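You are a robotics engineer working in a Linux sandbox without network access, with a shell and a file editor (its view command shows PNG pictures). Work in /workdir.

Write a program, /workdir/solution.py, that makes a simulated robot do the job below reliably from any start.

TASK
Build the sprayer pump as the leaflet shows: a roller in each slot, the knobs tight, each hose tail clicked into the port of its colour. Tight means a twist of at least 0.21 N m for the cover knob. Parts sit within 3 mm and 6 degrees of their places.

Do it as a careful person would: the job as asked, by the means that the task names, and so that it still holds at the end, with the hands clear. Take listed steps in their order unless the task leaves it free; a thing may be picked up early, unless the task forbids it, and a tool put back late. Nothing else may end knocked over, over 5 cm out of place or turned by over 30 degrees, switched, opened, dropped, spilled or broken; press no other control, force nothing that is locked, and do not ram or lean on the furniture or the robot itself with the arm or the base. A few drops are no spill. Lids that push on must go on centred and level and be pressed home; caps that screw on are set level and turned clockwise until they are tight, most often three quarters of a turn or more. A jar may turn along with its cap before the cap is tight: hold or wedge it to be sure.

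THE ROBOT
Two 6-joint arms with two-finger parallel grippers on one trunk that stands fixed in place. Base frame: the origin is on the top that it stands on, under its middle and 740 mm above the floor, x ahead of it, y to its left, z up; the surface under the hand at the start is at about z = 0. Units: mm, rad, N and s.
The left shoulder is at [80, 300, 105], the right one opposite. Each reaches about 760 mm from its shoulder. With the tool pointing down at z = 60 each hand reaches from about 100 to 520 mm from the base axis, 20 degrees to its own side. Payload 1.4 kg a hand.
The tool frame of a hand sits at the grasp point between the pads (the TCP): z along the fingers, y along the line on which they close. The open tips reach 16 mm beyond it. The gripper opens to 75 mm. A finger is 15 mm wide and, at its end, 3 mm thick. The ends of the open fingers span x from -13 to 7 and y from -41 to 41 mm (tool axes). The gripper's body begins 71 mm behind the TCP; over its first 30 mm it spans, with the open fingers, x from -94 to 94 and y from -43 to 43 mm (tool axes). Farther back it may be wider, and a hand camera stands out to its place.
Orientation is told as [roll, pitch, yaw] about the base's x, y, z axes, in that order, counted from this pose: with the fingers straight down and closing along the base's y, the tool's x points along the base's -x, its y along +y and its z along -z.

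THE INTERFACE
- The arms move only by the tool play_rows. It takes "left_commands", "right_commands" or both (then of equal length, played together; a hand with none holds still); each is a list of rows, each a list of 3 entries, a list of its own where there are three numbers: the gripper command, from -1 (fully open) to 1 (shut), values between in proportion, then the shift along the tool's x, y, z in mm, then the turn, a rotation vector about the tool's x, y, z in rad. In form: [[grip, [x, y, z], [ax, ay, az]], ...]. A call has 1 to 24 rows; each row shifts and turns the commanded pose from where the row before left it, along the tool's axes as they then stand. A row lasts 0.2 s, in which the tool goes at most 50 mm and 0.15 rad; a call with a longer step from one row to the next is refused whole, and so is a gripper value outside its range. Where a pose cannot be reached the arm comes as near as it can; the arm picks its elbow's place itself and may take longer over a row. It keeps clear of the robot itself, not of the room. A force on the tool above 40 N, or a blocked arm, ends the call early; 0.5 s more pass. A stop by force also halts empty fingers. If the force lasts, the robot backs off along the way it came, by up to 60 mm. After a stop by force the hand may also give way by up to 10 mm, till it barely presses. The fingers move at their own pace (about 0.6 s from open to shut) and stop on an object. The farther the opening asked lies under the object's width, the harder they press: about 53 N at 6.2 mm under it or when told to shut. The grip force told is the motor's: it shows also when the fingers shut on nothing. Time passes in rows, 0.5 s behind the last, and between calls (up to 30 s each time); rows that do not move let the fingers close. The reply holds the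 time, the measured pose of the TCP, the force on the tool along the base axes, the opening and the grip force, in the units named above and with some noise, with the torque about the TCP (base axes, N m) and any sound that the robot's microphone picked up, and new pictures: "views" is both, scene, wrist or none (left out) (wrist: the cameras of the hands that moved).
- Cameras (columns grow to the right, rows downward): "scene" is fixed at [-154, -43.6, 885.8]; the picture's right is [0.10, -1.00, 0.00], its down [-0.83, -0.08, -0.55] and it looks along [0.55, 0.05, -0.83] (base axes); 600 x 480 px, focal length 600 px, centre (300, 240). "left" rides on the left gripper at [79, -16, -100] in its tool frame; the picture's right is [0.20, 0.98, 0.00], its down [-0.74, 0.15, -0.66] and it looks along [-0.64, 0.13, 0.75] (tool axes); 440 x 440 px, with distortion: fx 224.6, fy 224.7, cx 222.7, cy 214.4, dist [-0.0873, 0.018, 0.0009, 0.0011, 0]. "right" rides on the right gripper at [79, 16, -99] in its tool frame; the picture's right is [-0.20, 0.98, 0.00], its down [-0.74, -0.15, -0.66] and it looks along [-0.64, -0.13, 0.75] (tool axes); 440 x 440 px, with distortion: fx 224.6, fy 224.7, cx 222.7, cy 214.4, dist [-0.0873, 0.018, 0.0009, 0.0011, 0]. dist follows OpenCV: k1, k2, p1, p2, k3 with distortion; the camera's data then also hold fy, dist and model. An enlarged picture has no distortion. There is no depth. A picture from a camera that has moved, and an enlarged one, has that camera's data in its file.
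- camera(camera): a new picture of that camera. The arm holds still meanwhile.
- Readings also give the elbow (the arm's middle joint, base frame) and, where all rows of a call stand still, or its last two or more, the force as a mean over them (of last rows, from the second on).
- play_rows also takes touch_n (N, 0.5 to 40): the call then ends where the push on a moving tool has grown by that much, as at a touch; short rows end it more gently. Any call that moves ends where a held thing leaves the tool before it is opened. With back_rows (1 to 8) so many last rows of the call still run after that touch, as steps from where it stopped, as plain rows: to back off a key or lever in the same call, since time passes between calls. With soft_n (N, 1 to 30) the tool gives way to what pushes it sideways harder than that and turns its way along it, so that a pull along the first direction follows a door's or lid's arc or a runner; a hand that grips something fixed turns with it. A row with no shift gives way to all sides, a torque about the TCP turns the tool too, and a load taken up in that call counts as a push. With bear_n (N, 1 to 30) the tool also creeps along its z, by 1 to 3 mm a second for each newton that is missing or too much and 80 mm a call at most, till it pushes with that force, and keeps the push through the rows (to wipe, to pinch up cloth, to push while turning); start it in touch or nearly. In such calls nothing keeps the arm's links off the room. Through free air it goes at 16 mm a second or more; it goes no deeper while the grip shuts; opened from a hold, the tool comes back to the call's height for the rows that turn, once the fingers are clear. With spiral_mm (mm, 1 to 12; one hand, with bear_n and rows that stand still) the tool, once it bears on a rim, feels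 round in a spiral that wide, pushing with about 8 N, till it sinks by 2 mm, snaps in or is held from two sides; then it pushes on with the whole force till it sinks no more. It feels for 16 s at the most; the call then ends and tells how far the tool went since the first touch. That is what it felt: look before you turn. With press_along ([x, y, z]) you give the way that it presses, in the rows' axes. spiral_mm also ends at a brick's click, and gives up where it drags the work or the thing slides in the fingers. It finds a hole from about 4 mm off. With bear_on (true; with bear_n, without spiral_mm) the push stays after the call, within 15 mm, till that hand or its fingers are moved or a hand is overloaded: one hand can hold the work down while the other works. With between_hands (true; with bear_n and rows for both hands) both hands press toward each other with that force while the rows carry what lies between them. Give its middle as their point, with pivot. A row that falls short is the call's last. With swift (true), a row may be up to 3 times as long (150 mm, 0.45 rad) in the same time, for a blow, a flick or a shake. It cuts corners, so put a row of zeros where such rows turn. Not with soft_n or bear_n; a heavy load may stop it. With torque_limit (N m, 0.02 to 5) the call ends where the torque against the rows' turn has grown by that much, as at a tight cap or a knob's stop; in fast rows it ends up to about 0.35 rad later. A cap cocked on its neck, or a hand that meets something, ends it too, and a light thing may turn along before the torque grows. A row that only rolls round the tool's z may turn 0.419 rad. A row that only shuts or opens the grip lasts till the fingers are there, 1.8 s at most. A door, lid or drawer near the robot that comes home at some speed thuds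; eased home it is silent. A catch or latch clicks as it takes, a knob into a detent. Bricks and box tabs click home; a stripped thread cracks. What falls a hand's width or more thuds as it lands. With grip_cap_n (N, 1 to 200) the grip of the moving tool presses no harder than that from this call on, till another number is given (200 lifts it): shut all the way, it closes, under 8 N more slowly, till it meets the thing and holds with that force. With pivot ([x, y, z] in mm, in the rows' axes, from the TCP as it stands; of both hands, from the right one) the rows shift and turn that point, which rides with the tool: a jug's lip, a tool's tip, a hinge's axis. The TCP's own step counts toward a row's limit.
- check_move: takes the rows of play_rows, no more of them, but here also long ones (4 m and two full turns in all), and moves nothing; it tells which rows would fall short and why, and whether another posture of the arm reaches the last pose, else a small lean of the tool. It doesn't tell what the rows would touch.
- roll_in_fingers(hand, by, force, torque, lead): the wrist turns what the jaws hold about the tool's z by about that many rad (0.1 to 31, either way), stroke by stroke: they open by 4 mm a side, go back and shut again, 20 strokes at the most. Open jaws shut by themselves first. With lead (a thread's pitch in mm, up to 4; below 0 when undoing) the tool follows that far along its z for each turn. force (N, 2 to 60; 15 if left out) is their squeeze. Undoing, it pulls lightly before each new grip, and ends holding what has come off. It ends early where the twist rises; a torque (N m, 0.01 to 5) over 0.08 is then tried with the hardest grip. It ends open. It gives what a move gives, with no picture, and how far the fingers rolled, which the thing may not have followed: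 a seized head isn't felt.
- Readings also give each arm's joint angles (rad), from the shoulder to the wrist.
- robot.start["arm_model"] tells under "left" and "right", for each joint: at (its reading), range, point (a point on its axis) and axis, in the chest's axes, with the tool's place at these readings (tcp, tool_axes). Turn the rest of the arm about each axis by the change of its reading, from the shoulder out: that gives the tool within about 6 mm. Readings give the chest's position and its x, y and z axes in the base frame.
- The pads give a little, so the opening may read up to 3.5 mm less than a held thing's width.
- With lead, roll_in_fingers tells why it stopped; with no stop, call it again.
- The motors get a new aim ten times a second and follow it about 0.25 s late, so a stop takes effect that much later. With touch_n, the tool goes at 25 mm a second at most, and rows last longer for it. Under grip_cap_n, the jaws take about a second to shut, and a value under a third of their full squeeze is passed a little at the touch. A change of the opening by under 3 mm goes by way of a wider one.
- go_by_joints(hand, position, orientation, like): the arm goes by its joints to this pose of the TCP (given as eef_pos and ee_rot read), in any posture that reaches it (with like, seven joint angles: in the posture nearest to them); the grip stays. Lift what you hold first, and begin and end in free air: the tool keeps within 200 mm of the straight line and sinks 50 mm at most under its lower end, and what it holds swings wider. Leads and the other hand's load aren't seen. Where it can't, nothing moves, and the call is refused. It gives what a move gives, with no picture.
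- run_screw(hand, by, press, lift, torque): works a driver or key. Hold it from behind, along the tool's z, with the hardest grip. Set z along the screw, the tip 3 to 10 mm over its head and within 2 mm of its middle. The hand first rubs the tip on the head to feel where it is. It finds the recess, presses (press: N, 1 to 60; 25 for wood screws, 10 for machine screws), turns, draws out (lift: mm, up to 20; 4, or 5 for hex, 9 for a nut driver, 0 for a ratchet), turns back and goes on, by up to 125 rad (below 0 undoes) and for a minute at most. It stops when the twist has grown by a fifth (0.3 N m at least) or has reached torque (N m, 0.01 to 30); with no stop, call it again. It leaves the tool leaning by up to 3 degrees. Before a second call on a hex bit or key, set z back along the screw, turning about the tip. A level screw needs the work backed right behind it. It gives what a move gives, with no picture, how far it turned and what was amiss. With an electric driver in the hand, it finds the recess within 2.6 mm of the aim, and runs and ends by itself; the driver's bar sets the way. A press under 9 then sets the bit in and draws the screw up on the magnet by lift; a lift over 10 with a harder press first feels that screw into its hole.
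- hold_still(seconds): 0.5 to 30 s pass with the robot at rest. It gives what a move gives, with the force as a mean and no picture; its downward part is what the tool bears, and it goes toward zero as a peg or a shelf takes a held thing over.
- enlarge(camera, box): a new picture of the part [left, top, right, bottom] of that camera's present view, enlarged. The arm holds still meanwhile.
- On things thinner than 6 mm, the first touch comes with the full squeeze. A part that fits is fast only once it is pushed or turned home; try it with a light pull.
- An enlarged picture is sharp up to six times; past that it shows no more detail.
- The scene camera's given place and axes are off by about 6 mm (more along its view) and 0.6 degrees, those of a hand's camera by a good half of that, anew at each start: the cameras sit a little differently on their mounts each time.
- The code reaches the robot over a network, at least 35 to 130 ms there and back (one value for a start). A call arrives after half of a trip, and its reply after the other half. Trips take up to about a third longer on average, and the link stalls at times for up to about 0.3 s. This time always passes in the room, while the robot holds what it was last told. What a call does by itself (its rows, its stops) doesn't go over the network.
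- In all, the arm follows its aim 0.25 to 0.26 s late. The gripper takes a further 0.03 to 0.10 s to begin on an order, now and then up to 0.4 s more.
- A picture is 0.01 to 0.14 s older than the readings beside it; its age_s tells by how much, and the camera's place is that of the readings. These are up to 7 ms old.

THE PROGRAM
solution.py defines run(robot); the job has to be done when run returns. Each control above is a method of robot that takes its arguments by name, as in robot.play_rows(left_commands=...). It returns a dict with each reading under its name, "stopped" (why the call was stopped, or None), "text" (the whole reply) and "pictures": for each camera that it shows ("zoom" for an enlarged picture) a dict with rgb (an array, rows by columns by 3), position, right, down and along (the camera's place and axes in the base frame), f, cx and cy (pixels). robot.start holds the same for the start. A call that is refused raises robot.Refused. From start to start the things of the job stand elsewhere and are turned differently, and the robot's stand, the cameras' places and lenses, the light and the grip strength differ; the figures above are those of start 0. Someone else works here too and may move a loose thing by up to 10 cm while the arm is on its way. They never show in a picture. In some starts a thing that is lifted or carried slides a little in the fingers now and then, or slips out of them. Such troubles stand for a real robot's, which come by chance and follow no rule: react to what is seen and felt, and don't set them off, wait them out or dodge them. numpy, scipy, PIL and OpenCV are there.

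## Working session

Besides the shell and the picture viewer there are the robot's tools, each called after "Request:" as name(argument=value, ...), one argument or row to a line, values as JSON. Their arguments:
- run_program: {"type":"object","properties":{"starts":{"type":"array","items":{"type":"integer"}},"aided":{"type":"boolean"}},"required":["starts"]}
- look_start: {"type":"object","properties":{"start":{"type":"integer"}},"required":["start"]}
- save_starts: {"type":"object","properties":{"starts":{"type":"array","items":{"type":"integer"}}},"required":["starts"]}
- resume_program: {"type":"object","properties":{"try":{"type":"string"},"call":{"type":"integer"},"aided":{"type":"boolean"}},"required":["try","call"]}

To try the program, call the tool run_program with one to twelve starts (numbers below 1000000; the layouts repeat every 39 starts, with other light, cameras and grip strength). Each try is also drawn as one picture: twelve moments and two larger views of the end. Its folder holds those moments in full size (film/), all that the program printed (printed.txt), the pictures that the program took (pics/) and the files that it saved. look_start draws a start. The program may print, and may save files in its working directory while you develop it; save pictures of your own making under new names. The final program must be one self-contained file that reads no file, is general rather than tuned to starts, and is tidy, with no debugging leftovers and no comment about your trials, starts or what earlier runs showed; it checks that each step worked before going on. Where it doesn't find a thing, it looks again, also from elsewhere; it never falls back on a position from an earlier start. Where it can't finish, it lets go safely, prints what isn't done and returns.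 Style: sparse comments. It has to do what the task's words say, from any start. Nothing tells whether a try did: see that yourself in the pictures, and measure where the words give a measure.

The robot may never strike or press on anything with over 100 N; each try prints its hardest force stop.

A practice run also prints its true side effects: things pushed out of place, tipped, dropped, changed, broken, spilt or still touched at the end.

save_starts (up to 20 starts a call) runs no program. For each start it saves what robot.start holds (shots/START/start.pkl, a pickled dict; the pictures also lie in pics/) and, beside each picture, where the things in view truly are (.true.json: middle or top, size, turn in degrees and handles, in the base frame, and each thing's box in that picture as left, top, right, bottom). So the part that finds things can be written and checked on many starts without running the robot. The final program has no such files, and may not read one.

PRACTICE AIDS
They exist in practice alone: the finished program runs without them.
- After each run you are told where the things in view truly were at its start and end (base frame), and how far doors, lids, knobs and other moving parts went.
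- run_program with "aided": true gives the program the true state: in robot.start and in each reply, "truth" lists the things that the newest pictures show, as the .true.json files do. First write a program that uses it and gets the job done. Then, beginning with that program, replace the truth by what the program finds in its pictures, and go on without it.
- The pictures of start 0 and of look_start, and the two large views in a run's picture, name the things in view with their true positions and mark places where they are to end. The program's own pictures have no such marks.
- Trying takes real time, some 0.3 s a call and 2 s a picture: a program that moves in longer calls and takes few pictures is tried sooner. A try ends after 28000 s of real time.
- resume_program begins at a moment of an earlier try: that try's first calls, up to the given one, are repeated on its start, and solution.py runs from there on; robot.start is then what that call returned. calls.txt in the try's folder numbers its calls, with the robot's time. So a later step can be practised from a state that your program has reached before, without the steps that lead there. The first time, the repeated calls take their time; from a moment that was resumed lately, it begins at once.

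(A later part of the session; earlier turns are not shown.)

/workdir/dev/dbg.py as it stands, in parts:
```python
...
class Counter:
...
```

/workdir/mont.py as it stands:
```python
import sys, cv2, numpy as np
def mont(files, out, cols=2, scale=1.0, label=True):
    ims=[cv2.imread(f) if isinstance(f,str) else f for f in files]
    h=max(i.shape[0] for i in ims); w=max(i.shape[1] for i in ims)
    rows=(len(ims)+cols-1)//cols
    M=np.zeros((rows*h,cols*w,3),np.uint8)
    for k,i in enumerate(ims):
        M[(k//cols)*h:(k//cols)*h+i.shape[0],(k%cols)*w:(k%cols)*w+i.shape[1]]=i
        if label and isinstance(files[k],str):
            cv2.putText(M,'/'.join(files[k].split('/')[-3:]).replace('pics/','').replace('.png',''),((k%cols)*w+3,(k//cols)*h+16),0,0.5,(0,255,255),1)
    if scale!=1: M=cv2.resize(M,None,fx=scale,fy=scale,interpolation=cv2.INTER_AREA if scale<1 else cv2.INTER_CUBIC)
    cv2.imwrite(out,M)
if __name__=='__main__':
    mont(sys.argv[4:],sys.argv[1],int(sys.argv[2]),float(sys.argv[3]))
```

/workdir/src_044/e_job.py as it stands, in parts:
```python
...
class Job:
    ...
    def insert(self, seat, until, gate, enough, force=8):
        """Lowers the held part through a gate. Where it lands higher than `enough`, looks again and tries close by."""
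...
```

```bash
cd /workdir && ls runs/045_start30/pics | tail -70 | tr '\n' ' '; tail -130 runs/045_start30/calls.txt | cut -c1-160
```

```text
777_zoom.json 777_zoom.png 783_zoom.json 783_zoom.png 793_zoom.json 793_zoom.png 800_zoom.json 800_zoom.png 806_zoom.json 806_zoom.png 813_zoom.json 813_zoom.png 824_zoom.json 824_zoom.png 827_zoom.json 827_zoom.png 830_zoom.json 830_zoom.png 837_zoom.json 837_zoom.png 840_zoom.json 840_zoom.png 843_zoom.json 843_zoom.png 847_zoom.json 847_zoom.png 848_zoom.json 848_zoom.png 865_zoom.json 865_zoom.png 873_zoom.json 873_zoom.png 879_zoom.json 879_zoom.png 885_zoom.json 885_zoom.png 892_zoom.json 892_zoom.png 898_zoom.json 898_zoom.png 904_zoom.json 904_zoom.png 910_zoom.json 910_zoom.png 918_zoom.json 918_zoom.png 925_zoom.json 925_zoom.png 932_zoom.json 932_zoom.png 939_zoom.json 939_zoom.png 948_zoom.json 948_zoom.png 957_zoom.json 957_zoom.png 959_zoom.json 959_zoom.png 964_zoom.json 964_zoom.png 972_zoom.json 972_zoom.png 975_zoom.json 975_zoom.png 977_zoom.json 977_zoom.png 981_zoom.json 981_zoom.png 982_zoom.json 982_zoom.png 1028 1359.3 s play_rows
1029 1359.3 s enlarge
1030 1362.2 s play_rows
1031 1362.2 s enlarge
1032 1365.1 s play_rows
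1033 1365.2 s enlarge
1034 1366.8 s play_rows
1035 1368.4 s play_rows
1036 1369.1 s go_by_joints
1037 1371.4 s play_rows
1038 1371.4 s enlarge
1039 1374.1 s play_rows
1040 1374.2 s enlarge
1041 1376.7 s play_rows
1042 1376.7 s enlarge
1043 1379.1 s play_rows
1044 1379.1 s enlarge
1045 1384.8 s play_rows
1046 1385.5 s play_rows
1047 1385.6 s enlarge
1048 1387.7 s play_rows
1049 1387.7 s enlarge
1050 1390.4 s play_rows
1051 1390.4 s enlarge
1052 1393.2 s play_rows
1053 1393.3 s enlarge
1054 1396.0 s play_rows
1055 1396.0 s enlarge
1056 1398.5 s play_rows
1057 1398.6 s enlarge
1058 1401.4 s play_rows
1059 1401.5 s enlarge
1060 1404.3 s play_rows
1061 1404.4 s enlarge
1062 1407.3 s play_rows
1063 1407.4 s enlarge
1064 1409.0 s play_rows
1065 1410.5 s play_rows
1066 1411.3 s go_by_joints
1067 1413.5 s play_rows
1068 1413.5 s enlarge
1069 1416.3 s play_rows
1070 1416.3 s enlarge
1071 1418.8 s play_rows
1072 1418.8 s enlarge
1073 1421.2 s play_rows
1074 1421.2 s enlarge
1075 1426.9 s play_rows
1076 1427.7 s play_rows
1077 1427.7 s enlarge
1078 1429.7 s play_rows
1079 1429.8 s enlarge
1080 1432.4 s play_rows
1081 1432.5 s enlarge
1082 1435.2 s play_rows
1083 1435.2 s enlarge
1084 1437.7 s play_rows
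1085 1437.8 s enlarge
1086 1440.4 s play_rows
1087 1440.5 s enlarge
1088 1443.4 s play_rows
1089 1443.4 s enlarge
1090 1446.3 s play_rows
1091 1446.3 s enlarge
1092 1449.3 s play_rows
1093 1449.3 s enlarge
1094 1450.9 s play_rows
1095 1452.7 s play_rows
1096 1453.5 s go_by_joints
1097 1455.7 s play_rows
1098 1455.8 s enlarge
1099 1458.4 s play_rows
1100 1458.5 s enlarge
1101 1461.0 s play_rows
1102 1461.0 s enlarge
1103 1463.3 s play_rows
1104 1463.4 s enlarge
1105 1469.2 s play_rows
1106 1469.9 s play_rows
1107 1470.0 s enlarge
1108 1471.9 s play_rows
1109 1472.0 s enlarge
1110 1474.5 s play_rows
1111 1474.6 s enlarge
1112 1477.2 s play_rows
1113 1477.3 s enlarge
1114 1479.8 s play_rows
1115 1479.8 s enlarge
1116 1482.4 s play_rows
1117 1482.4 s enlarge
1118 1485.3 s play_rows
1119 1485.6 s enlarge
1120 1488.6 s play_rows
1121 1488.7 s enlarge
1122 1491.5 s play_rows
1123 1491.6 s enlarge
1124 1493.0 s play_rows
1125 1494.5 s play_rows
1126 1495.3 s go_by_joints
1127 1497.5 s play_rows
1128 1497.6 s enlarge
1129 1500.3 s play_rows
1130 1500.3 s enlarge
1131 1502.8 s play_rows
1132 1502.8 s enlarge
1133 1505.2 s play_rows
1134 1505.2 s enlarge
1135 1511.0 s play_rows
1136 1511.7 s play_rows
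1137 1511.8 s enlarge
1138 1513.9 s play_rows
1139 1514.0 s enlarge
1140 1516.5 s play_rows
1141 1516.5 s enlarge
1142 1519.3 s play_rows
1143 1519.4 s enlarge
1144 1521.9 s play_rows
1145 1521.9 s enlarge
1146 1524.5 s play_rows
1147 1524.5 s enlarge
1148 1527.4 s play_rows
1149 1527.4 s enlarge
1150 1530.3 s play_rows
1151 1530.3 s enlarge
1152 1533.2 s play_rows
1153 1533.3 s enlarge
1154 1534.7 s play_rows
1155 1536.5 s play_rows
1156 1537.2 s go_by_joints
1157 1539.2 s play_rows
```

```bash
cd /workdir && python3 mont.py /tmp/m.png 4 0.7 runs/045_start24/pics/{074,078,080,100,106,108,111,113}_zoom.png runs/045_start24/pics/{160,163,165}_zoom.png 2>&1 | tail -3; ls runs/045_start24/pics | grep png | tail -28 | tr '\n' ' '; ls runs/045_start30/pics | grep png | sort -n | awk -F_ '$1>945 && $1<1030' | tr '\n' ' '; sed -n 965,1027p runs/045_start30/calls.txt | tr '\n' ';'
```

```text
    h=max(i.shape[0] for i in ims); w=max(i.shape[1] for i in ims)
          ^^^^^^^
AttributeError: 'NoneType' object has no attribute 'shape'
086_zoom.png 087_zoom.png 099_zoom.png 100_zoom.png 122_zoom.png 124_zoom.png 128_zoom.png 130_zoom.png 137_zoom.png 139_zoom.png 146_zoom.png 149_zoom.png 156_zoom.png 158_zoom.png 162_zoom.png 165_zoom.png 172_zoom.png 174_zoom.png 177_zoom.png 179_zoom.png 186_zoom.png 188_zoom.png 192_zoom.png 194_zoom.png 200_zoom.png 203_zoom.png 206_zoom.png 208_zoom.png 948_zoom.png 957_zoom.png 959_zoom.png 964_zoom.png 972_zoom.png 975_zoom.png 977_zoom.png 981_zoom.png 982_zoom.png 1010_zoom.png 1012_zoom.png 1016_zoom.png 1022_zoom.png 1025_zoom.png 1027_zoom.png 965 1282.2 s play_rows;966 1282.3 s enlarge;967 1283.9 s play_rows;968 1284.9 s play_rows;969 1284.9 s enlarge;970 1285.0 s enlarge;971 1285.8 s play_rows;972 1286.6 s play_rows;973 1287.4 s play_rows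;974 1288.1 s play_rows;975 1288.9 s play_rows;976 1289.7 s play_rows;977 1290.4 s play_rows;978 1291.2 s play_rows;979 1292.0 s play_rows;980 1292.7 s play_rows;981 1293.5 s play_rows;982 1294.3 s play_rows;983 1295.0 s play_rows;984 1295.8 s play_rows;985 1296.6 s play_rows;986 1297.3 s play_rows;987 1298.1 s play_rows;988 1298.9 s play_rows;989 1299.6 s play_rows;990 1300.4 s play_rows;991 1301.2 s play_rows;992 1301.9 s play_rows;993 1303.3 s play_rows;994 1305.0 s play_rows;995 1305.0 s enlarge;996 1305.9 s go_by_joints;997 1310.5 s play_rows;998 1310.5 s enlarge;999 1316.0 s play_rows;1000 1318.0 s play_rows;1001 1318.0 s enlarge;1002 1322.1 s play_rows;1003 1322.1 s enlarge;1004 1323.5 s play_rows;1005 1325.3 s play_rows;1006 1326.1 s go_by_joints;1007 1329.5 s play_rows;1008 1329.5 s enlarge;1009 1332.2 s play_rows;1010 1332.2 s enlarge;1011 1334.7 s play_rows;1012 1334.8 s enlarge;1013 1337.1 s play_rows;1014 1337.2 s enlarge;1015 1342.8 s play_rows;1016 1343.6 s play_rows;1017 1343.6 s enlarge;1018 1345.7 s play_rows;1019 1345.8 s enlarge;1020 1348.4 s play_rows;1021 1348.5 s enlarge;1022 1351.3 s play_rows;1023 1351.3 s enlarge;1024 1353.8 s play_rows;1025 1353.8 s enlarge;1026 1356.4 s play_rows;1027 1356.4 s enlarge;
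```

```bash
cd /workdir && python3 mont.py /tmp/m.png 4 0.7 runs/045_start24/pics/{122,124,128,130,137,139,146,149}_zoom.png; ls runs/045_start30/pics | grep png | sort -n | awk -F_ '$1>1030 && $1<1110' | tr '\n' ' '
```

```text
1031_zoom.png 1056_zoom.png 1059_zoom.png 1062_zoom.png 1064_zoom.png 1069_zoom.png 1071_zoom.png 1073_zoom.png 1075_zoom.png 1079_zoom.png 1081_zoom.png 1083_zoom.png 1085_zoom.png 1087_zoom.png 1089_zoom.png 1091_zoom.png 1093_zoom.png 1095_zoom.png 1100_zoom.png 1102_zoom.png 1104_zoom.png 1106_zoom.png 1109_zoom.png 
```

View /tmp/m.png

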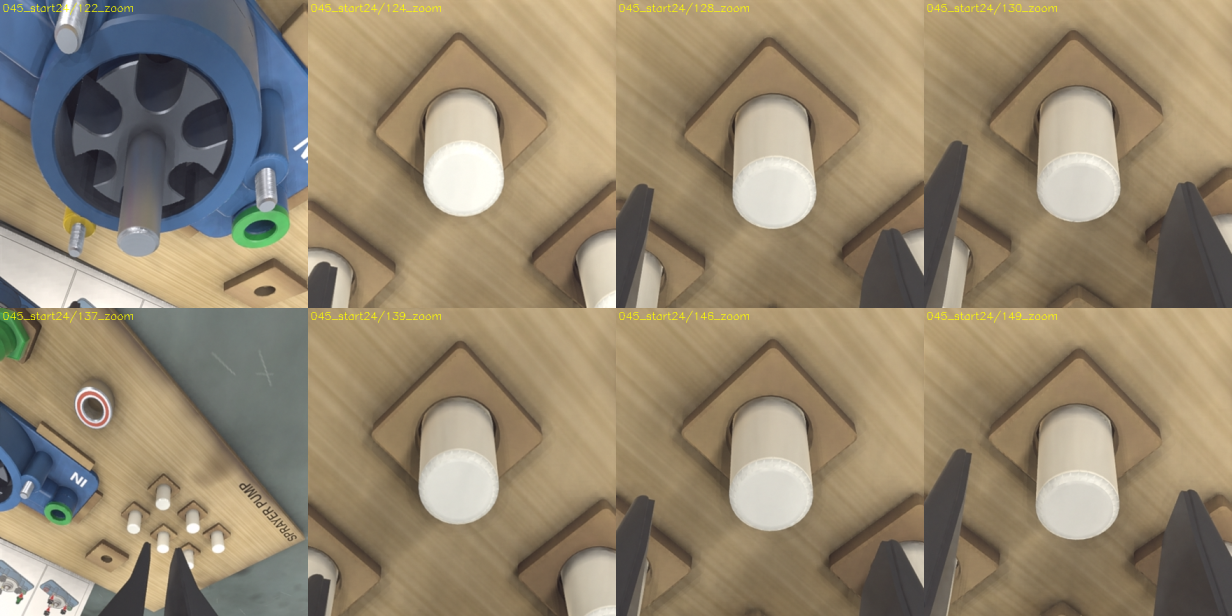

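```bash
cd /workdir && python3 mont.py /tmp/m.png 4 0.7 runs/045_start30/pics/{1010,1012,1016,1022,1025,1027,1031,1056,1059,1062,1064,1069}_zoom.png
```

```text
(no output)
```

View /tmp/m.png

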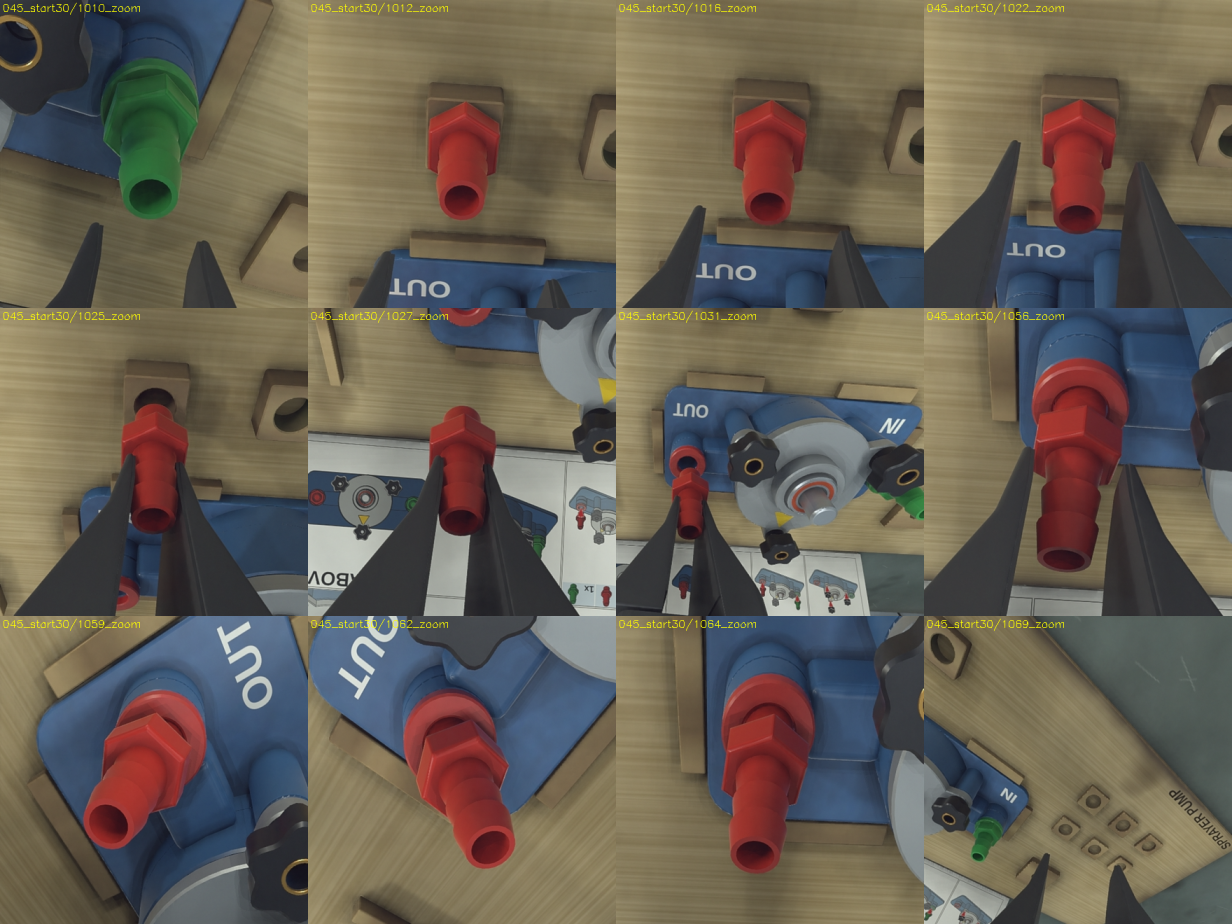

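```bash
cd /workdir && cp solution.py final_045.py && cat > solution.py <<'E'
import sys; sys.path.insert(0,'/workdir/dev')
from dbg import *
_st=core.Job.steps
core.Job.steps=lambda s:_st(s)[:2]
def run(robot):
    core.run(Counter(robot))
E
```

```text
(no output)
```

Request:
run_program(
  starts=[24],
  aided=true,
)

```text
start 24: the program ran to its end; ended at 268 s after 210 calls; force stops 0; side effects: none; picture: runs/046_start24/film.png
truly, at the start (base frame, mm): rotor middle [537.0, 134.0, 60.0], turned -135.0 degrees; roller middle [527.0, 258.0, 30.0], turned -135.0 degrees; roller middle [491.0, 223.0, 30.0], turned -135.0 degrees; roller middle [456.0, 187.0, 30.0], turned -135.0 degrees; roller middle [490.0, 295.0, 30.0], turned -135.0 degrees; roller middle [455.0, 260.0, 30.0], turned -135.0 degrees; roller middle [419.0, 224.0, 30.0], turned -135.0 degrees; pump cover middle [261.0, -140.0, 39.0], turned -135.0 degrees; bearing middle [329.0, 166.0, 24.0], turned -135.0 degrees; cover knob middle [202.0, -4.0, 26.0], turned -135.0 degrees; cover knob middle [158.0, -47.0, 26.0], turned -135.0 degrees; cover knob middle [114.0, -91.0, 26.0], turned -135.0 degrees; green hose tail middle [279.0, 117.0, 43.0], turned -135.0 degrees; red hose tail middle [237.0, 74.0, 43.0], turned -135.0 degrees; lid middle [315.0, -428.0, 173.0], turned -135.0 degrees; spray can middle [315.0, -428.0, 89.0], turned -135.0 degrees
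truly, at the end (base frame, mm): rotor middle [361.0, 49.0, 70.0], turned -135.0 degrees; roller middle [527.0, 258.0, 30.0], turned -135.0 degrees; roller middle [491.0, 223.0, 30.0], turned -135.0 degrees; roller middle [456.0, 187.0, 30.0], turned -135.0 degrees; roller middle [490.0, 295.0, 30.0], turned -135.0 degrees; roller middle [455.0, 259.0, 30.0], turned -135.0 degrees; roller middle [337.0, 56.0, 50.0], turned 81.0 degrees; pump cover middle [261.0, -140.0, 39.0], turned -135.0 degrees; bearing middle [329.0, 166.0, 24.0], turned -135.0 degrees; cover knob middle [202.0, -4.0, 26.0], turned -135.0 degrees; cover knob middle [158.0, -47.0, 26.0], turned -135.0 degrees; cover knob middle [114.0, -91.0, 26.0], turned -135.0 degrees; green hose tail middle [279.0, 117.0, 43.0], turned -135.0 degrees; red hose tail middle [237.0, 74.0, 43.0], turned -135.0 degrees; lid middle [315.0, -428.0, 173.0], turned -135.0 degrees; spray can middle [315.0, -428.0, 89.0], turned -135.0 degrees
roller 1: the fingers missed it
roller 1: the fingers missed it
roller 1: the fingers missed it
roller 1: the fingers missed it
The pump is built.
```

```bash
cd /workdir && grep -n "cal \|finger" runs/046_start24/dbg.txt | tail -12 | cut -c1-260; awk '/STEP roller 1/{f=1} f' runs/046_start24/dbg.txt | grep -v "^   T" | cut -c1-175 | head -60
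```

```text
82:  fit v6 finger (5.11 -0.27 0.13 yaw -0.3 lean -0.12 -0.02) d [5.11 -0.27 0.13 | 0.02 -0.12 -0.26] share 0.39 n 240
83:  fit v6 finger (6.05 2.42 -1.17 yaw -0.6 lean 0.54 0.75) d [6.05 2.42 -1.17 | -0.76 0.54 -0.58] share 0.41 n 251
84:  fit v6 finger (4.48 -0.46 1.21 yaw -0.2 lean -0.08 0.01) d [4.48 -0.46 1.21 | -0.01 -0.08 -0.24] share 0.38 n 229
85:  cal 12 rms [0.29 0.31 0.12 0.09 0.08 0.06] off [ 0.68  1.19  1.08 -2.18  1.03  0.  ] back [0.14 0.03 0.02 0.01 0.07 0.07] flange [-3.12 1.35 1.23 | -0.51 0.72 -0.12] pump in base (365.51 44.46 -4.57 yaw -135.3 lean 1.21 -0.05)
215:FAIL pick Failure('the fingers missed it')
216:FAIL fetch Failure('the fingers missed it')
252:FAIL pick Failure('the fingers missed it')
253:FAIL fetch Failure('the fingers missed it')
289:FAIL pick Failure('the fingers missed it')
290:FAIL fetch Failure('the fingers missed it')
332:FAIL pick Failure('the fingers missed it')
333:FAIL fetch Failure('the fingers missed it')
STEP roller 1 call 102 t 141 04:20:58
PLAN roller (-166.10 -85.25 45.00 yaw -0.5 lean 0.00 0.00) -> (11.85 -25.52 65.60 yaw -142.5 lean 0.00 0.00) tilt 0.00 swing -0.06 -2.03 room -8.6 cpu 0.8
 103  145.7 n14 tip  -165.1 -85.6  87.4 lag   1.1  -0.3   2.4 |  -0.2   0.5   0.3 F   0.9  -0.2   2.3 Tz 0.03 s0 -1.0 w 37.7 0.1  
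  fit v35 roller (-165.56 -85.71 43.77 yaw -0.5 lean 0.06 0.11) d [-0.34 1.29 -1.23 | -0.11 0.06 0.00] share 1.00 n 38
  LOC roller share 1.00 n 38
 105  147.1 n3  tip  -163.6 -88.4  53.5 lag   2.0  -2.5   1.7 |  -0.7   0.1   0.4 F  -1.3   1.8   2.1 Tz 0.03 s0 -1.0 w 37.7 0.1  
 106  147.9 n1  tip  -165.6 -84.9  51.6 lag   0.0   0.9  -0.2 |  -0.3   0.3   0.3 F   4.8  -6.3  -2.6 Tz 0.05 s0 -1.0 w 37.7 0.1  
  fit v36 roller (-165.51 -86.39 44.26 yaw -0.5 lean -0.15 0.19) d [0.05 0.01 0.48 | -0.19 -0.15 0.01] share 0.95 n 36
  LOC roller share 0.95 n 36
 108  149.1 n2  tip  -165.8 -85.4  36.8 lag  -0.3   1.1   1.6 |  -0.3   0.3   0.3 F   0.1  -0.1   3.0 Tz 0.05 s0 -1.0 w 37.7 0.1  
 109  150.0 n1  tip  -166.2 -85.1  33.8 lag  -0.7   1.4  -1.4 |  -0.3   0.3   0.2 F   5.1  -7.6  -1.6 Tz 0.02 s0 -1.0 w 37.7 0.0  
 110  150.8 n1  tip  -166.4 -85.2  33.9 lag  -0.8   1.3  -1.4 |  -0.4   0.3   0.2 F   5.8  -6.2  -1.3 Tz 0.05 s0 -1.0 w 37.7 0.0  
 111  151.6 n1  tip  -166.2 -85.1  34.1 lag  -0.7   1.3  -1.2 |  -0.4   0.3   0.2 F  -1.1   3.4   0.9 Tz 0.04 s0 -1.0 w 37.7 0.0  
 112  152.6 n1  tip  -165.5 -86.8  33.5 lag   0.1  -0.3  -1.8 |  -0.5   0.2   0.2 F  -3.9   6.8   0.9 Tz 0.05 s0 -1.0 w 37.7 0.0  
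  fit v37 roller (-165.63 -87.00 44.93 yaw -0.5 lean -0.05 0.17) d [0.55 -0.27 0.68 | -0.17 -0.06 -0.00] share 0.95 n 36
  LOC roller share 0.95 n 36
 114  153.8 n1  tip  -165.7 -87.6  33.8 lag  -0.0  -0.5  -2.1 |  -0.6   0.1   0.2 F  -4.2   7.7   1.3 Tz 0.07 s0 -1.0 w 37.7 0.1  
 115  154.6 n1  tip  -165.7 -87.2  35.7 lag  -0.0  -0.1  -0.2 |  -0.3   0.3   0.2 F  -3.1   4.6  -0.8 Tz 0.02 s0 -1.0 w 37.7 0.0  
  fit v38 roller (-165.69 -87.18 44.85 yaw -0.5 lean -0.02 0.23) d [-0.06 0.16 -0.08 | -0.23 -0.02 -0.02] share 0.97 n 37
  LOC roller share 0.97 n 37
 117  156.2 n3  tip  -165.1 -88.1  37.7 lag   0.6  -1.1   1.7 |  -0.1   0.4   0.0 F  -2.8   5.8   1.8 Tz 0.05 s0 -1.0 w 0.0 41.8  
FAIL pick Failure('the fingers missed it')
FAIL fetch Failure('the fingers missed it')
RECOVER
 119  158.2 n3  tip  -165.1 -88.2  37.6 lag   0.6  -1.1   1.7 |  -0.2   0.4   0.1 F  -0.2  -0.6  -0.4 Tz -0.02 s0 -1.0 w 11.8 0.1  
 120  160.1 n6  tip  -165.0 -88.0  76.1 lag   0.1   0.1  -1.5 |   0.1   0.0  -0.1 F  -1.3  -0.8  -1.9 Tz 0.01 s0 -0.2 w 11.8 0.0  
  ANCHOR left ok [0.29 -0.08 0.10 | 0.00 0.11 -0.00]
 122  163.4 n9  tip  -117.6 -146.8 184.3 lag  -3.3  -0.1  -0.2 |  -0.3   0.3  -0.2 F  -4.1   4.4   3.5 Tz -0.05 s0 1.0 w 11.8 0.2  
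  fit v39 roller (-167.09 -85.61 43.84 yaw -0.1 lean 0.06 0.05) d [-0.25 0.58 -1.16 | -0.05 0.06 -0.14] share 1.00 n 38
SURVEY [('roller', [-216.0, -85.0]), ('roller', [-166.0, -33.0]), ('roller', [-216.0, -33.0]), ('roller', [-267.0, -85.0]), ('roller', [-267.0, -32.0]), ('bearing', [-60.0, -1
PLAN roller (-167.09 -85.61 45.00 yaw -0.1 lean 0.00 0.00) -> (11.85 -25.52 65.60 yaw -142.5 lean 0.00 0.00) tilt 0.00 swing -0.06 -2.03 room -8.6 cpu 0.7
 124  167.4 n9  tip  -165.8 -85.5  87.0 lag   1.4   0.1   2.0 |  -0.1   0.3   0.3 F   0.7   0.9   2.1 Tz 0.05 s0 -1.0 w 38.1 0.0  
  fit v40 roller (-166.25 -85.61 43.46 yaw -0.2 lean 0.07 0.14) d [-0.03 0.88 -1.54 | -0.14 0.07 -0.04] share 0.97 n 37
  LOC roller share 0.97 n 37
 126  168.8 n3  tip  -164.3 -87.6  53.4 lag   2.0  -1.9   1.9 |  -0.6   0.1   0.3 F   0.4   1.2   2.2 Tz 0.02 s0 -1.0 w 38.1 0.0  
 127  169.7 n1  tip  -166.1 -85.2  50.9 lag   0.2   0.5  -0.5 |  -0.3   0.2   0.3 F   5.6  -7.6  -2.3 Tz 0.08 s0 -1.0 w 38.1 0.1  
  fit v41 roller (-165.92 -86.22 44.20 yaw -0.2 lean -0.08 0.21) d [0.32 -0.27 0.74 | -0.21 -0.08 -0.00] share 1.00 n 38
  LOC roller share 1.00 n 38
 129  170.9 n2  tip  -165.9 -85.5  36.1 lag   0.1   0.8   0.9 |  -0.4   0.2   0.3 F   0.7   0.4   2.1 Tz 0.04 s0 -1.0 w 38.1 0.1  
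  fit v42 roller (-165.93 -86.26 44.06 yaw -0.2 lean -0.07 0.20) d [-0.01 0.30 -0.14 | -0.20 -0.07 0.01] share 0.95 n 36
  LOC roller share 0.95 n 36
 131  172.6 n3  tip  -164.6 -85.2  36.3 lag   1.2   1.1   1.1 |  -0.3  -0.4   0.2 F   1.8   0.0   4.1 Tz 0.02 s0 -1.0 w 0.0 41.4  
FAIL pick Failure('the fingers missed it')
FAIL fetch Failure('the fingers missed it')
RECOVER
 133  174.6 n3  tip  -163.8 -85.2  37.1 lag   1.9   1.1   1.9 |  -0.3  -0.6   0.3 F   1.1  -1.1   2.0 Tz 0.01 s0 -1.0 w 11.9 0.1  
 134  176.4 n6  tip  -165.6 -81.7  74.1 lag  -1.7   3.4  -3.0 |   0.4   0.3  -0.1 F   1.7  -1.7  -2.7 Tz 0.01 s0 -1.0 w 11.9 0.0  
  ANCHOR left ok [-0.50 -0.02 -1.20 | -0.00 0.00 -0.00]
 136  179.9 n10 tip  -116.1 -146.0 183.5 lag  -1.9   0.5  -0.9 |   0.1  -0.1  -0.6 F  -3.8   4.4   5.2 Tz -0.02 s0 1.0 w 11.9 0.1  
  fit v43 roller (-168.36 -86.60 43.88 yaw -0.1 lean -0.04 -0.05) d [0.14 0.71 -1.12 | 0.05 -0.04 -0.14] share 1.00 n 38
SURVEY [('roller', [-216.0, -85.0]), ('roller', [-166.0, -33.0]), ('roller', [-216.0, -33.0]), ('roller', [-267.0, -85.0]), ('roller', [-267.0, -32.0]), ('bearing', [-60.0, -1
PLAN roller (-168.36 -86.60 45.00 yaw -0.1 lean 0.00 0.00) -> (11.85 -25.52 65.60 yaw -142.5 lean 0.00 0.00) tilt 0.00 swing -0.07 -2.03 room -8.6 cpu 0.6
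 138  183.8 n9  tip  -165.4 -86.4  86.9 lag   2.9   0.1   1.9 |   0.2  -0.1   0.2 F   0.3  -0.5   2.5 Tz 0.03 s0 -1.0 w 37.8 0.0  
  fit v44 roller (-166.42 -86.19 43.95 yaw -0.1 lean -0.02 0.13) d [-0.69 1.28 -1.05 | -0.13 -0.02 -0.01] share 0.97 n 37
  LOC roller share 0.97 n 37
 140  185.2 n3  tip  -164.5 -88.4  54.7 lag   1.8  -2.1   2.7 |  -0.2  -0.4   0.3 F  -1.1   1.4   2.7 Tz 0.04 s0 0.6 w 37.8 0.1  
 141  186.3 n1  tip  -166.5 -86.3  51.5 lag  -0.1  -0.1  -0.4 |   0.0  -0.2   0.4 F   3.3  -4.0  -0.8 Tz 0.04 s0 0.6 w 37.8 0.1  
  fit v45 roller (-166.96 -86.96 44.35 yaw -0.2 lean -0.13 0.23) d [0.13 -0.09 0.40 | -0.23 -0.13 -0.00] share 0.97 n 37
  LOC roller share 0.97 n 37
 143  187.5 n2  tip  -166.2 -86.6  35.7 lag   0.7   0.4   0.3 |  -0.1  -0.2   0.3 F   0.6  -0.0   2.5 Tz 0.02 s0 -0.2 w 37.8 0.1  
```

```bash
cd /workdir && grep "finger" runs/046_start24/dbg.txt | grep fit | cut -c1-200; for d in runs/029_start* runs/044_start* runs/028_start*; do echo -n "$d "; grep "fit v.* finger" $d/dbg.txt | awk '{print $NF, $0}' | sort -n | tail -1 | cut -d' ' -f5- | cut -c1-160; done; ls runs/046_start24/v | head -40 | tr '\n' ' '; python3 mont.py /tmp/m.png 3 0.95 runs/046_start24/v/{006,007,009,010,017,018}.jpg
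```

```text
  fit v6 finger (3.66 3.69 1.41 yaw 0.3 lean 0.48 0.27) d [3.66 3.69 1.41 | -0.27 0.48 0.27] share 0.38 n 235
  fit v6 finger (4.48 -0.46 1.21 yaw -0.2 lean -0.08 0.01) d [4.48 -0.46 1.21 | -0.01 -0.08 -0.24] share 0.38 n 229
  fit v6 finger (5.96 2.45 -1.04 yaw -0.6 lean 0.53 0.78) d [5.96 2.45 -1.04 | -0.78 0.52 -0.57] share 0.41 n 247
  fit v6 finger (5.33 5.18 -0.76 yaw 0.6 lean 0.04 0.07) d [5.33 5.18 -0.76 | -0.07 0.04 0.56] share 0.35 n 219
  fit v6 finger (3.81 3.63 1.14 yaw 0.3 lean 0.50 0.20) d [3.81 3.63 1.14 | -0.20 0.50 0.30] share 0.38 n 233
  fit v6 finger (5.11 -0.27 0.13 yaw -0.3 lean -0.12 -0.02) d [5.11 -0.27 0.13 | 0.02 -0.12 -0.26] share 0.39 n 240
  fit v6 finger (6.05 2.42 -1.17 yaw -0.6 lean 0.54 0.75) d [6.05 2.42 -1.17 | -0.76 0.54 -0.58] share 0.41 n 251
  fit v6 finger (4.48 -0.46 1.21 yaw -0.2 lean -0.08 0.01) d [4.48 -0.46 1.21 | -0.01 -0.08 -0.24] share 0.38 n 229
runs/029_start0 v6 finger (0.09 -0.44 0.05 yaw -0.3 lean -0.22 -0.09) d [0.09 -0.44 0.05 | 0.09 -0.22 -0.31] share 0.84 n 518
runs/029_start10 v6 finger (0.80 -2.82 1.60 yaw 0.1 lean 0.27 0.46) d [0.80 -2.82 1.60 | -0.46 0.27 0.08] share 0.73 n 453
runs/029_start11 v6 finger (-1.73 -0.40 4.30 yaw -0.2 lean -0.03 0.07) d [-1.73 -0.40 4.30 | -0.07 -0.03 -0.15] share 0.86 n 533
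runs/029_start12 v6 finger (4.61 -0.33 -3.75 yaw -0.3 lean -0.09 0.36) d [4.61 -0.33 -3.75 | -0.36 -0.09 -0.28] share 0.81 n 491
runs/029_start13 v6 finger (-3.73 2.46 -1.43 yaw -0.4 lean -0.22 0.30) d [-3.73 2.46 -1.43 | -0.30 -0.22 -0.36] share 0.83 n 508
runs/029_start2 v6 finger (-1.89 -0.12 1.40 yaw -0.3 lean 0.44 0.12) d [-1.89 -0.12 1.40 | -0.12 0.44 -0.25] share 0.83 n 509
runs/029_start3 v6 finger (-2.19 -0.96 2.47 yaw 0.2 lean -0.30 0.03) d [-2.19 -0.96 2.47 | -0.03 -0.30 0.24] share 0.86 n 533
runs/029_start4 v6 finger (0.88 -0.61 -1.08 yaw -0.1 lean -0.16 0.13) d [0.88 -0.61 -1.08 | -0.13 -0.16 -0.11] share 0.86 n 524
runs/029_start5 v6 finger (0.38 1.35 0.42 yaw -0.2 lean 0.13 0.11) d [0.38 1.35 0.42 | -0.11 0.13 -0.17] share 0.86 n 525
runs/029_start6 v6 finger (-4.71 1.31 5.26 yaw 0.0 lean 0.13 -0.02) d [-4.71 1.31 5.26 | 0.02 0.13 0.03] share 0.84 n 522
runs/029_start7 v6 finger (1.14 2.43 0.99 yaw -0.3 lean 0.27 0.26) d [1.14 2.43 0.99 | -0.26 0.27 -0.31] share 0.87 n 531
runs/029_start8 v6 finger (4.87 -0.20 3.52 yaw -0.2 lean 0.23 -0.10) d [4.87 -0.20 3.52 | 0.10 0.23 -0.17] share 0.88 n 538
runs/044_start39 v6 finger (3.19 -2.75 0.27 yaw -0.3 lean 0.26 -0.21) d [3.19 -2.75 0.27 | 0.21 0.26 -0.34] share 0.85 n 525
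runs/044_start40 v6 finger (1.11 0.91 2.77 yaw -0.4 lean 0.07 0.06) d [1.11 0.91 2.77 | -0.06 0.07 -0.40] share 0.85 n 519
runs/044_start41 v6 finger (-3.04 -2.48 0.29 yaw 0.1 lean -0.22 0.17) d [-3.04 -2.48 0.29 | -0.17 -0.22 0.05] share 0.90 n 563
runs/044_start42 v6 finger (-0.95 -0.09 1.72 yaw -0.2 lean 0.21 -0.17) d [-0.95 -0.09 1.72 | 0.17 0.21 -0.21] share 0.88 n 539
runs/044_start43 v6 finger (3.36 0.91 -0.63 yaw -0.0 lean -0.09 0.20) d [3.36 0.91 -0.63 | -0.20 -0.09 -0.03] share 0.87 n 527
runs/044_start44 v6 finger (4.03 6.60 1.01 yaw -0.6 lean -0.03 0.19) d [4.03 6.60 1.01 | -0.19 -0.03 -0.55] share 0.85 n 529
runs/044_start45 v6 finger (3.11 -0.32 2.09 yaw 0.0 lean -0.08 -0.11) d [3.11 -0.32 2.09 | 0.11 -0.08 0.03] share 0.88 n 536
runs/044_start46 v6 finger (-1.66 1.88 1.89 yaw -0.1 lean 0.28 -0.06) d [-1.66 1.88 1.89 | 0.06 0.28 -0.06] share 0.88 n 539
runs/044_start47 v6 finger (-1.98 2.00 4.21 yaw -0.0 lean -0.04 -0.17) d [-1.98 2.00 4.21 | 0.17 -0.04 -0.02] share 0.87 n 539
runs/044_start48 v6 finger (1.13 1.96 -2.56 yaw -0.1 lean -0.22 0.20) d [1.13 1.96 -2.56 | -0.20 -0.22 -0.08] share 0.86 n 524
runs/044_start49 v6 finger (-0.02 0.57 6.14 yaw -0.1 lean 0.12 -0.00) d [-0.02 0.57 6.14 | 0.00 0.12 -0.11] share 0.87 n 540
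runs/044_start50 v6 finger (-0.60 1.09 3.03 yaw 0.0 lean 0.20 -0.03) d [-0.60 1.09 3.03 | 0.03 0.20 0.03] share 0.89 n 547
runs/028_start0 v6 finger (-0.03 -0.41 0.23 yaw -0.3 lean -0.12 -0.10) d [-0.03 -0.41 0.23 | 0.10 -0.12 -0.30] share 0.82 n 504
runs/028_start1 v6 finger (0.34 2.18 2.06 yaw -0.5 lean 0.09 0.17) d [0.34 2.18 2.06 | -0.17 0.09 -0.45] share 0.86 n 525
runs/028_start10 v6 finger (0.95 -2.86 1.34 yaw 0.1 lean 0.19 0.45) d [0.95 -2.86 1.34 | -0.45 0.19 0.12] share 0.78 n 488
runs/028_start11 v6 finger (-1.57 -0.42 4.24 yaw -0.2 lean -0.05 0.13) d [-1.57 -0.42 4.24 | -0.13 -0.05 -0.19] share 0.85 n 529
runs/028_start13 v6 finger (-3.80 2.48 -1.23 yaw -0.4 lean -0.25 0.32) d [-3.80 2.48 -1.23 | -0.32 -0.25 -0.41] share 0.83 n 509
runs/028_start15 v6 finger (2.09 -1.85 1.94 yaw -0.1 lean -0.16 0.19) d [2.09 -1.85 1.94 | -0.19 -0.16 -0.14] share 0.87 n 538
runs/028_start3 v6 finger (-2.38 -0.91 2.80 yaw 0.3 lean -0.18 0.01) d [-2.38 -0.91 2.80 | -0.01 -0.18 0.27] share 0.85 n 527
runs/028_start4 v6 finger (0.84 -0.61 -0.99 yaw -0.1 lean -0.20 0.15) d [0.84 -0.61 -0.99 | -0.15 -0.20 -0.14] share 0.85 n 523
runs/028_start6 v6 finger (-4.63 1.28 5.10 yaw 0.0 lean -0.01 0.01) d [-4.63 1.28 5.10 | -0.01 -0.01 0.04] share 0.84 n 525
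runs/028_start7 v6 finger (1.18 2.42 0.94 yaw -0.3 lean 0.21 0.25) d [1.18 2.42 0.94 | -0.25 0.21 -0.34] share 0.88 n 537
runs/028_start8 v6 finger (4.67 -0.16 3.86 yaw -0.2 lean 0.27 -0.11) d [4.67 -0.16 3.86 | 0.11 0.27 -0.16] share 0.85 n 518
runs/028_start9 v6 finger (8.26 -1.32 -4.22 yaw 0.2 lean 0.14 0.19) d [8.26 -1.32 -4.22 | -0.19 0.14 0.21] share 0.86 n 521
001.jpg 001.pkl 002.jpg 002.pkl 003.jpg 003.pkl 004.jpg 004.pkl 005.jpg 005.pkl 006.jpg 006.pkl 007.jpg 007.pkl 008.jpg 008.pkl 009.jpg 009.pkl 010.jpg 010.pkl 011.jpg 011.pkl 012.jpg 012.pkl 013.jpg 013.pkl 014.jpg 014.pkl 015.jpg 015.pkl 016.jpg 016.pkl 017.jpg 017.pkl 018.jpg 018.pkl 019.jpg 019.pkl 020.jpg 020.pkl 
```

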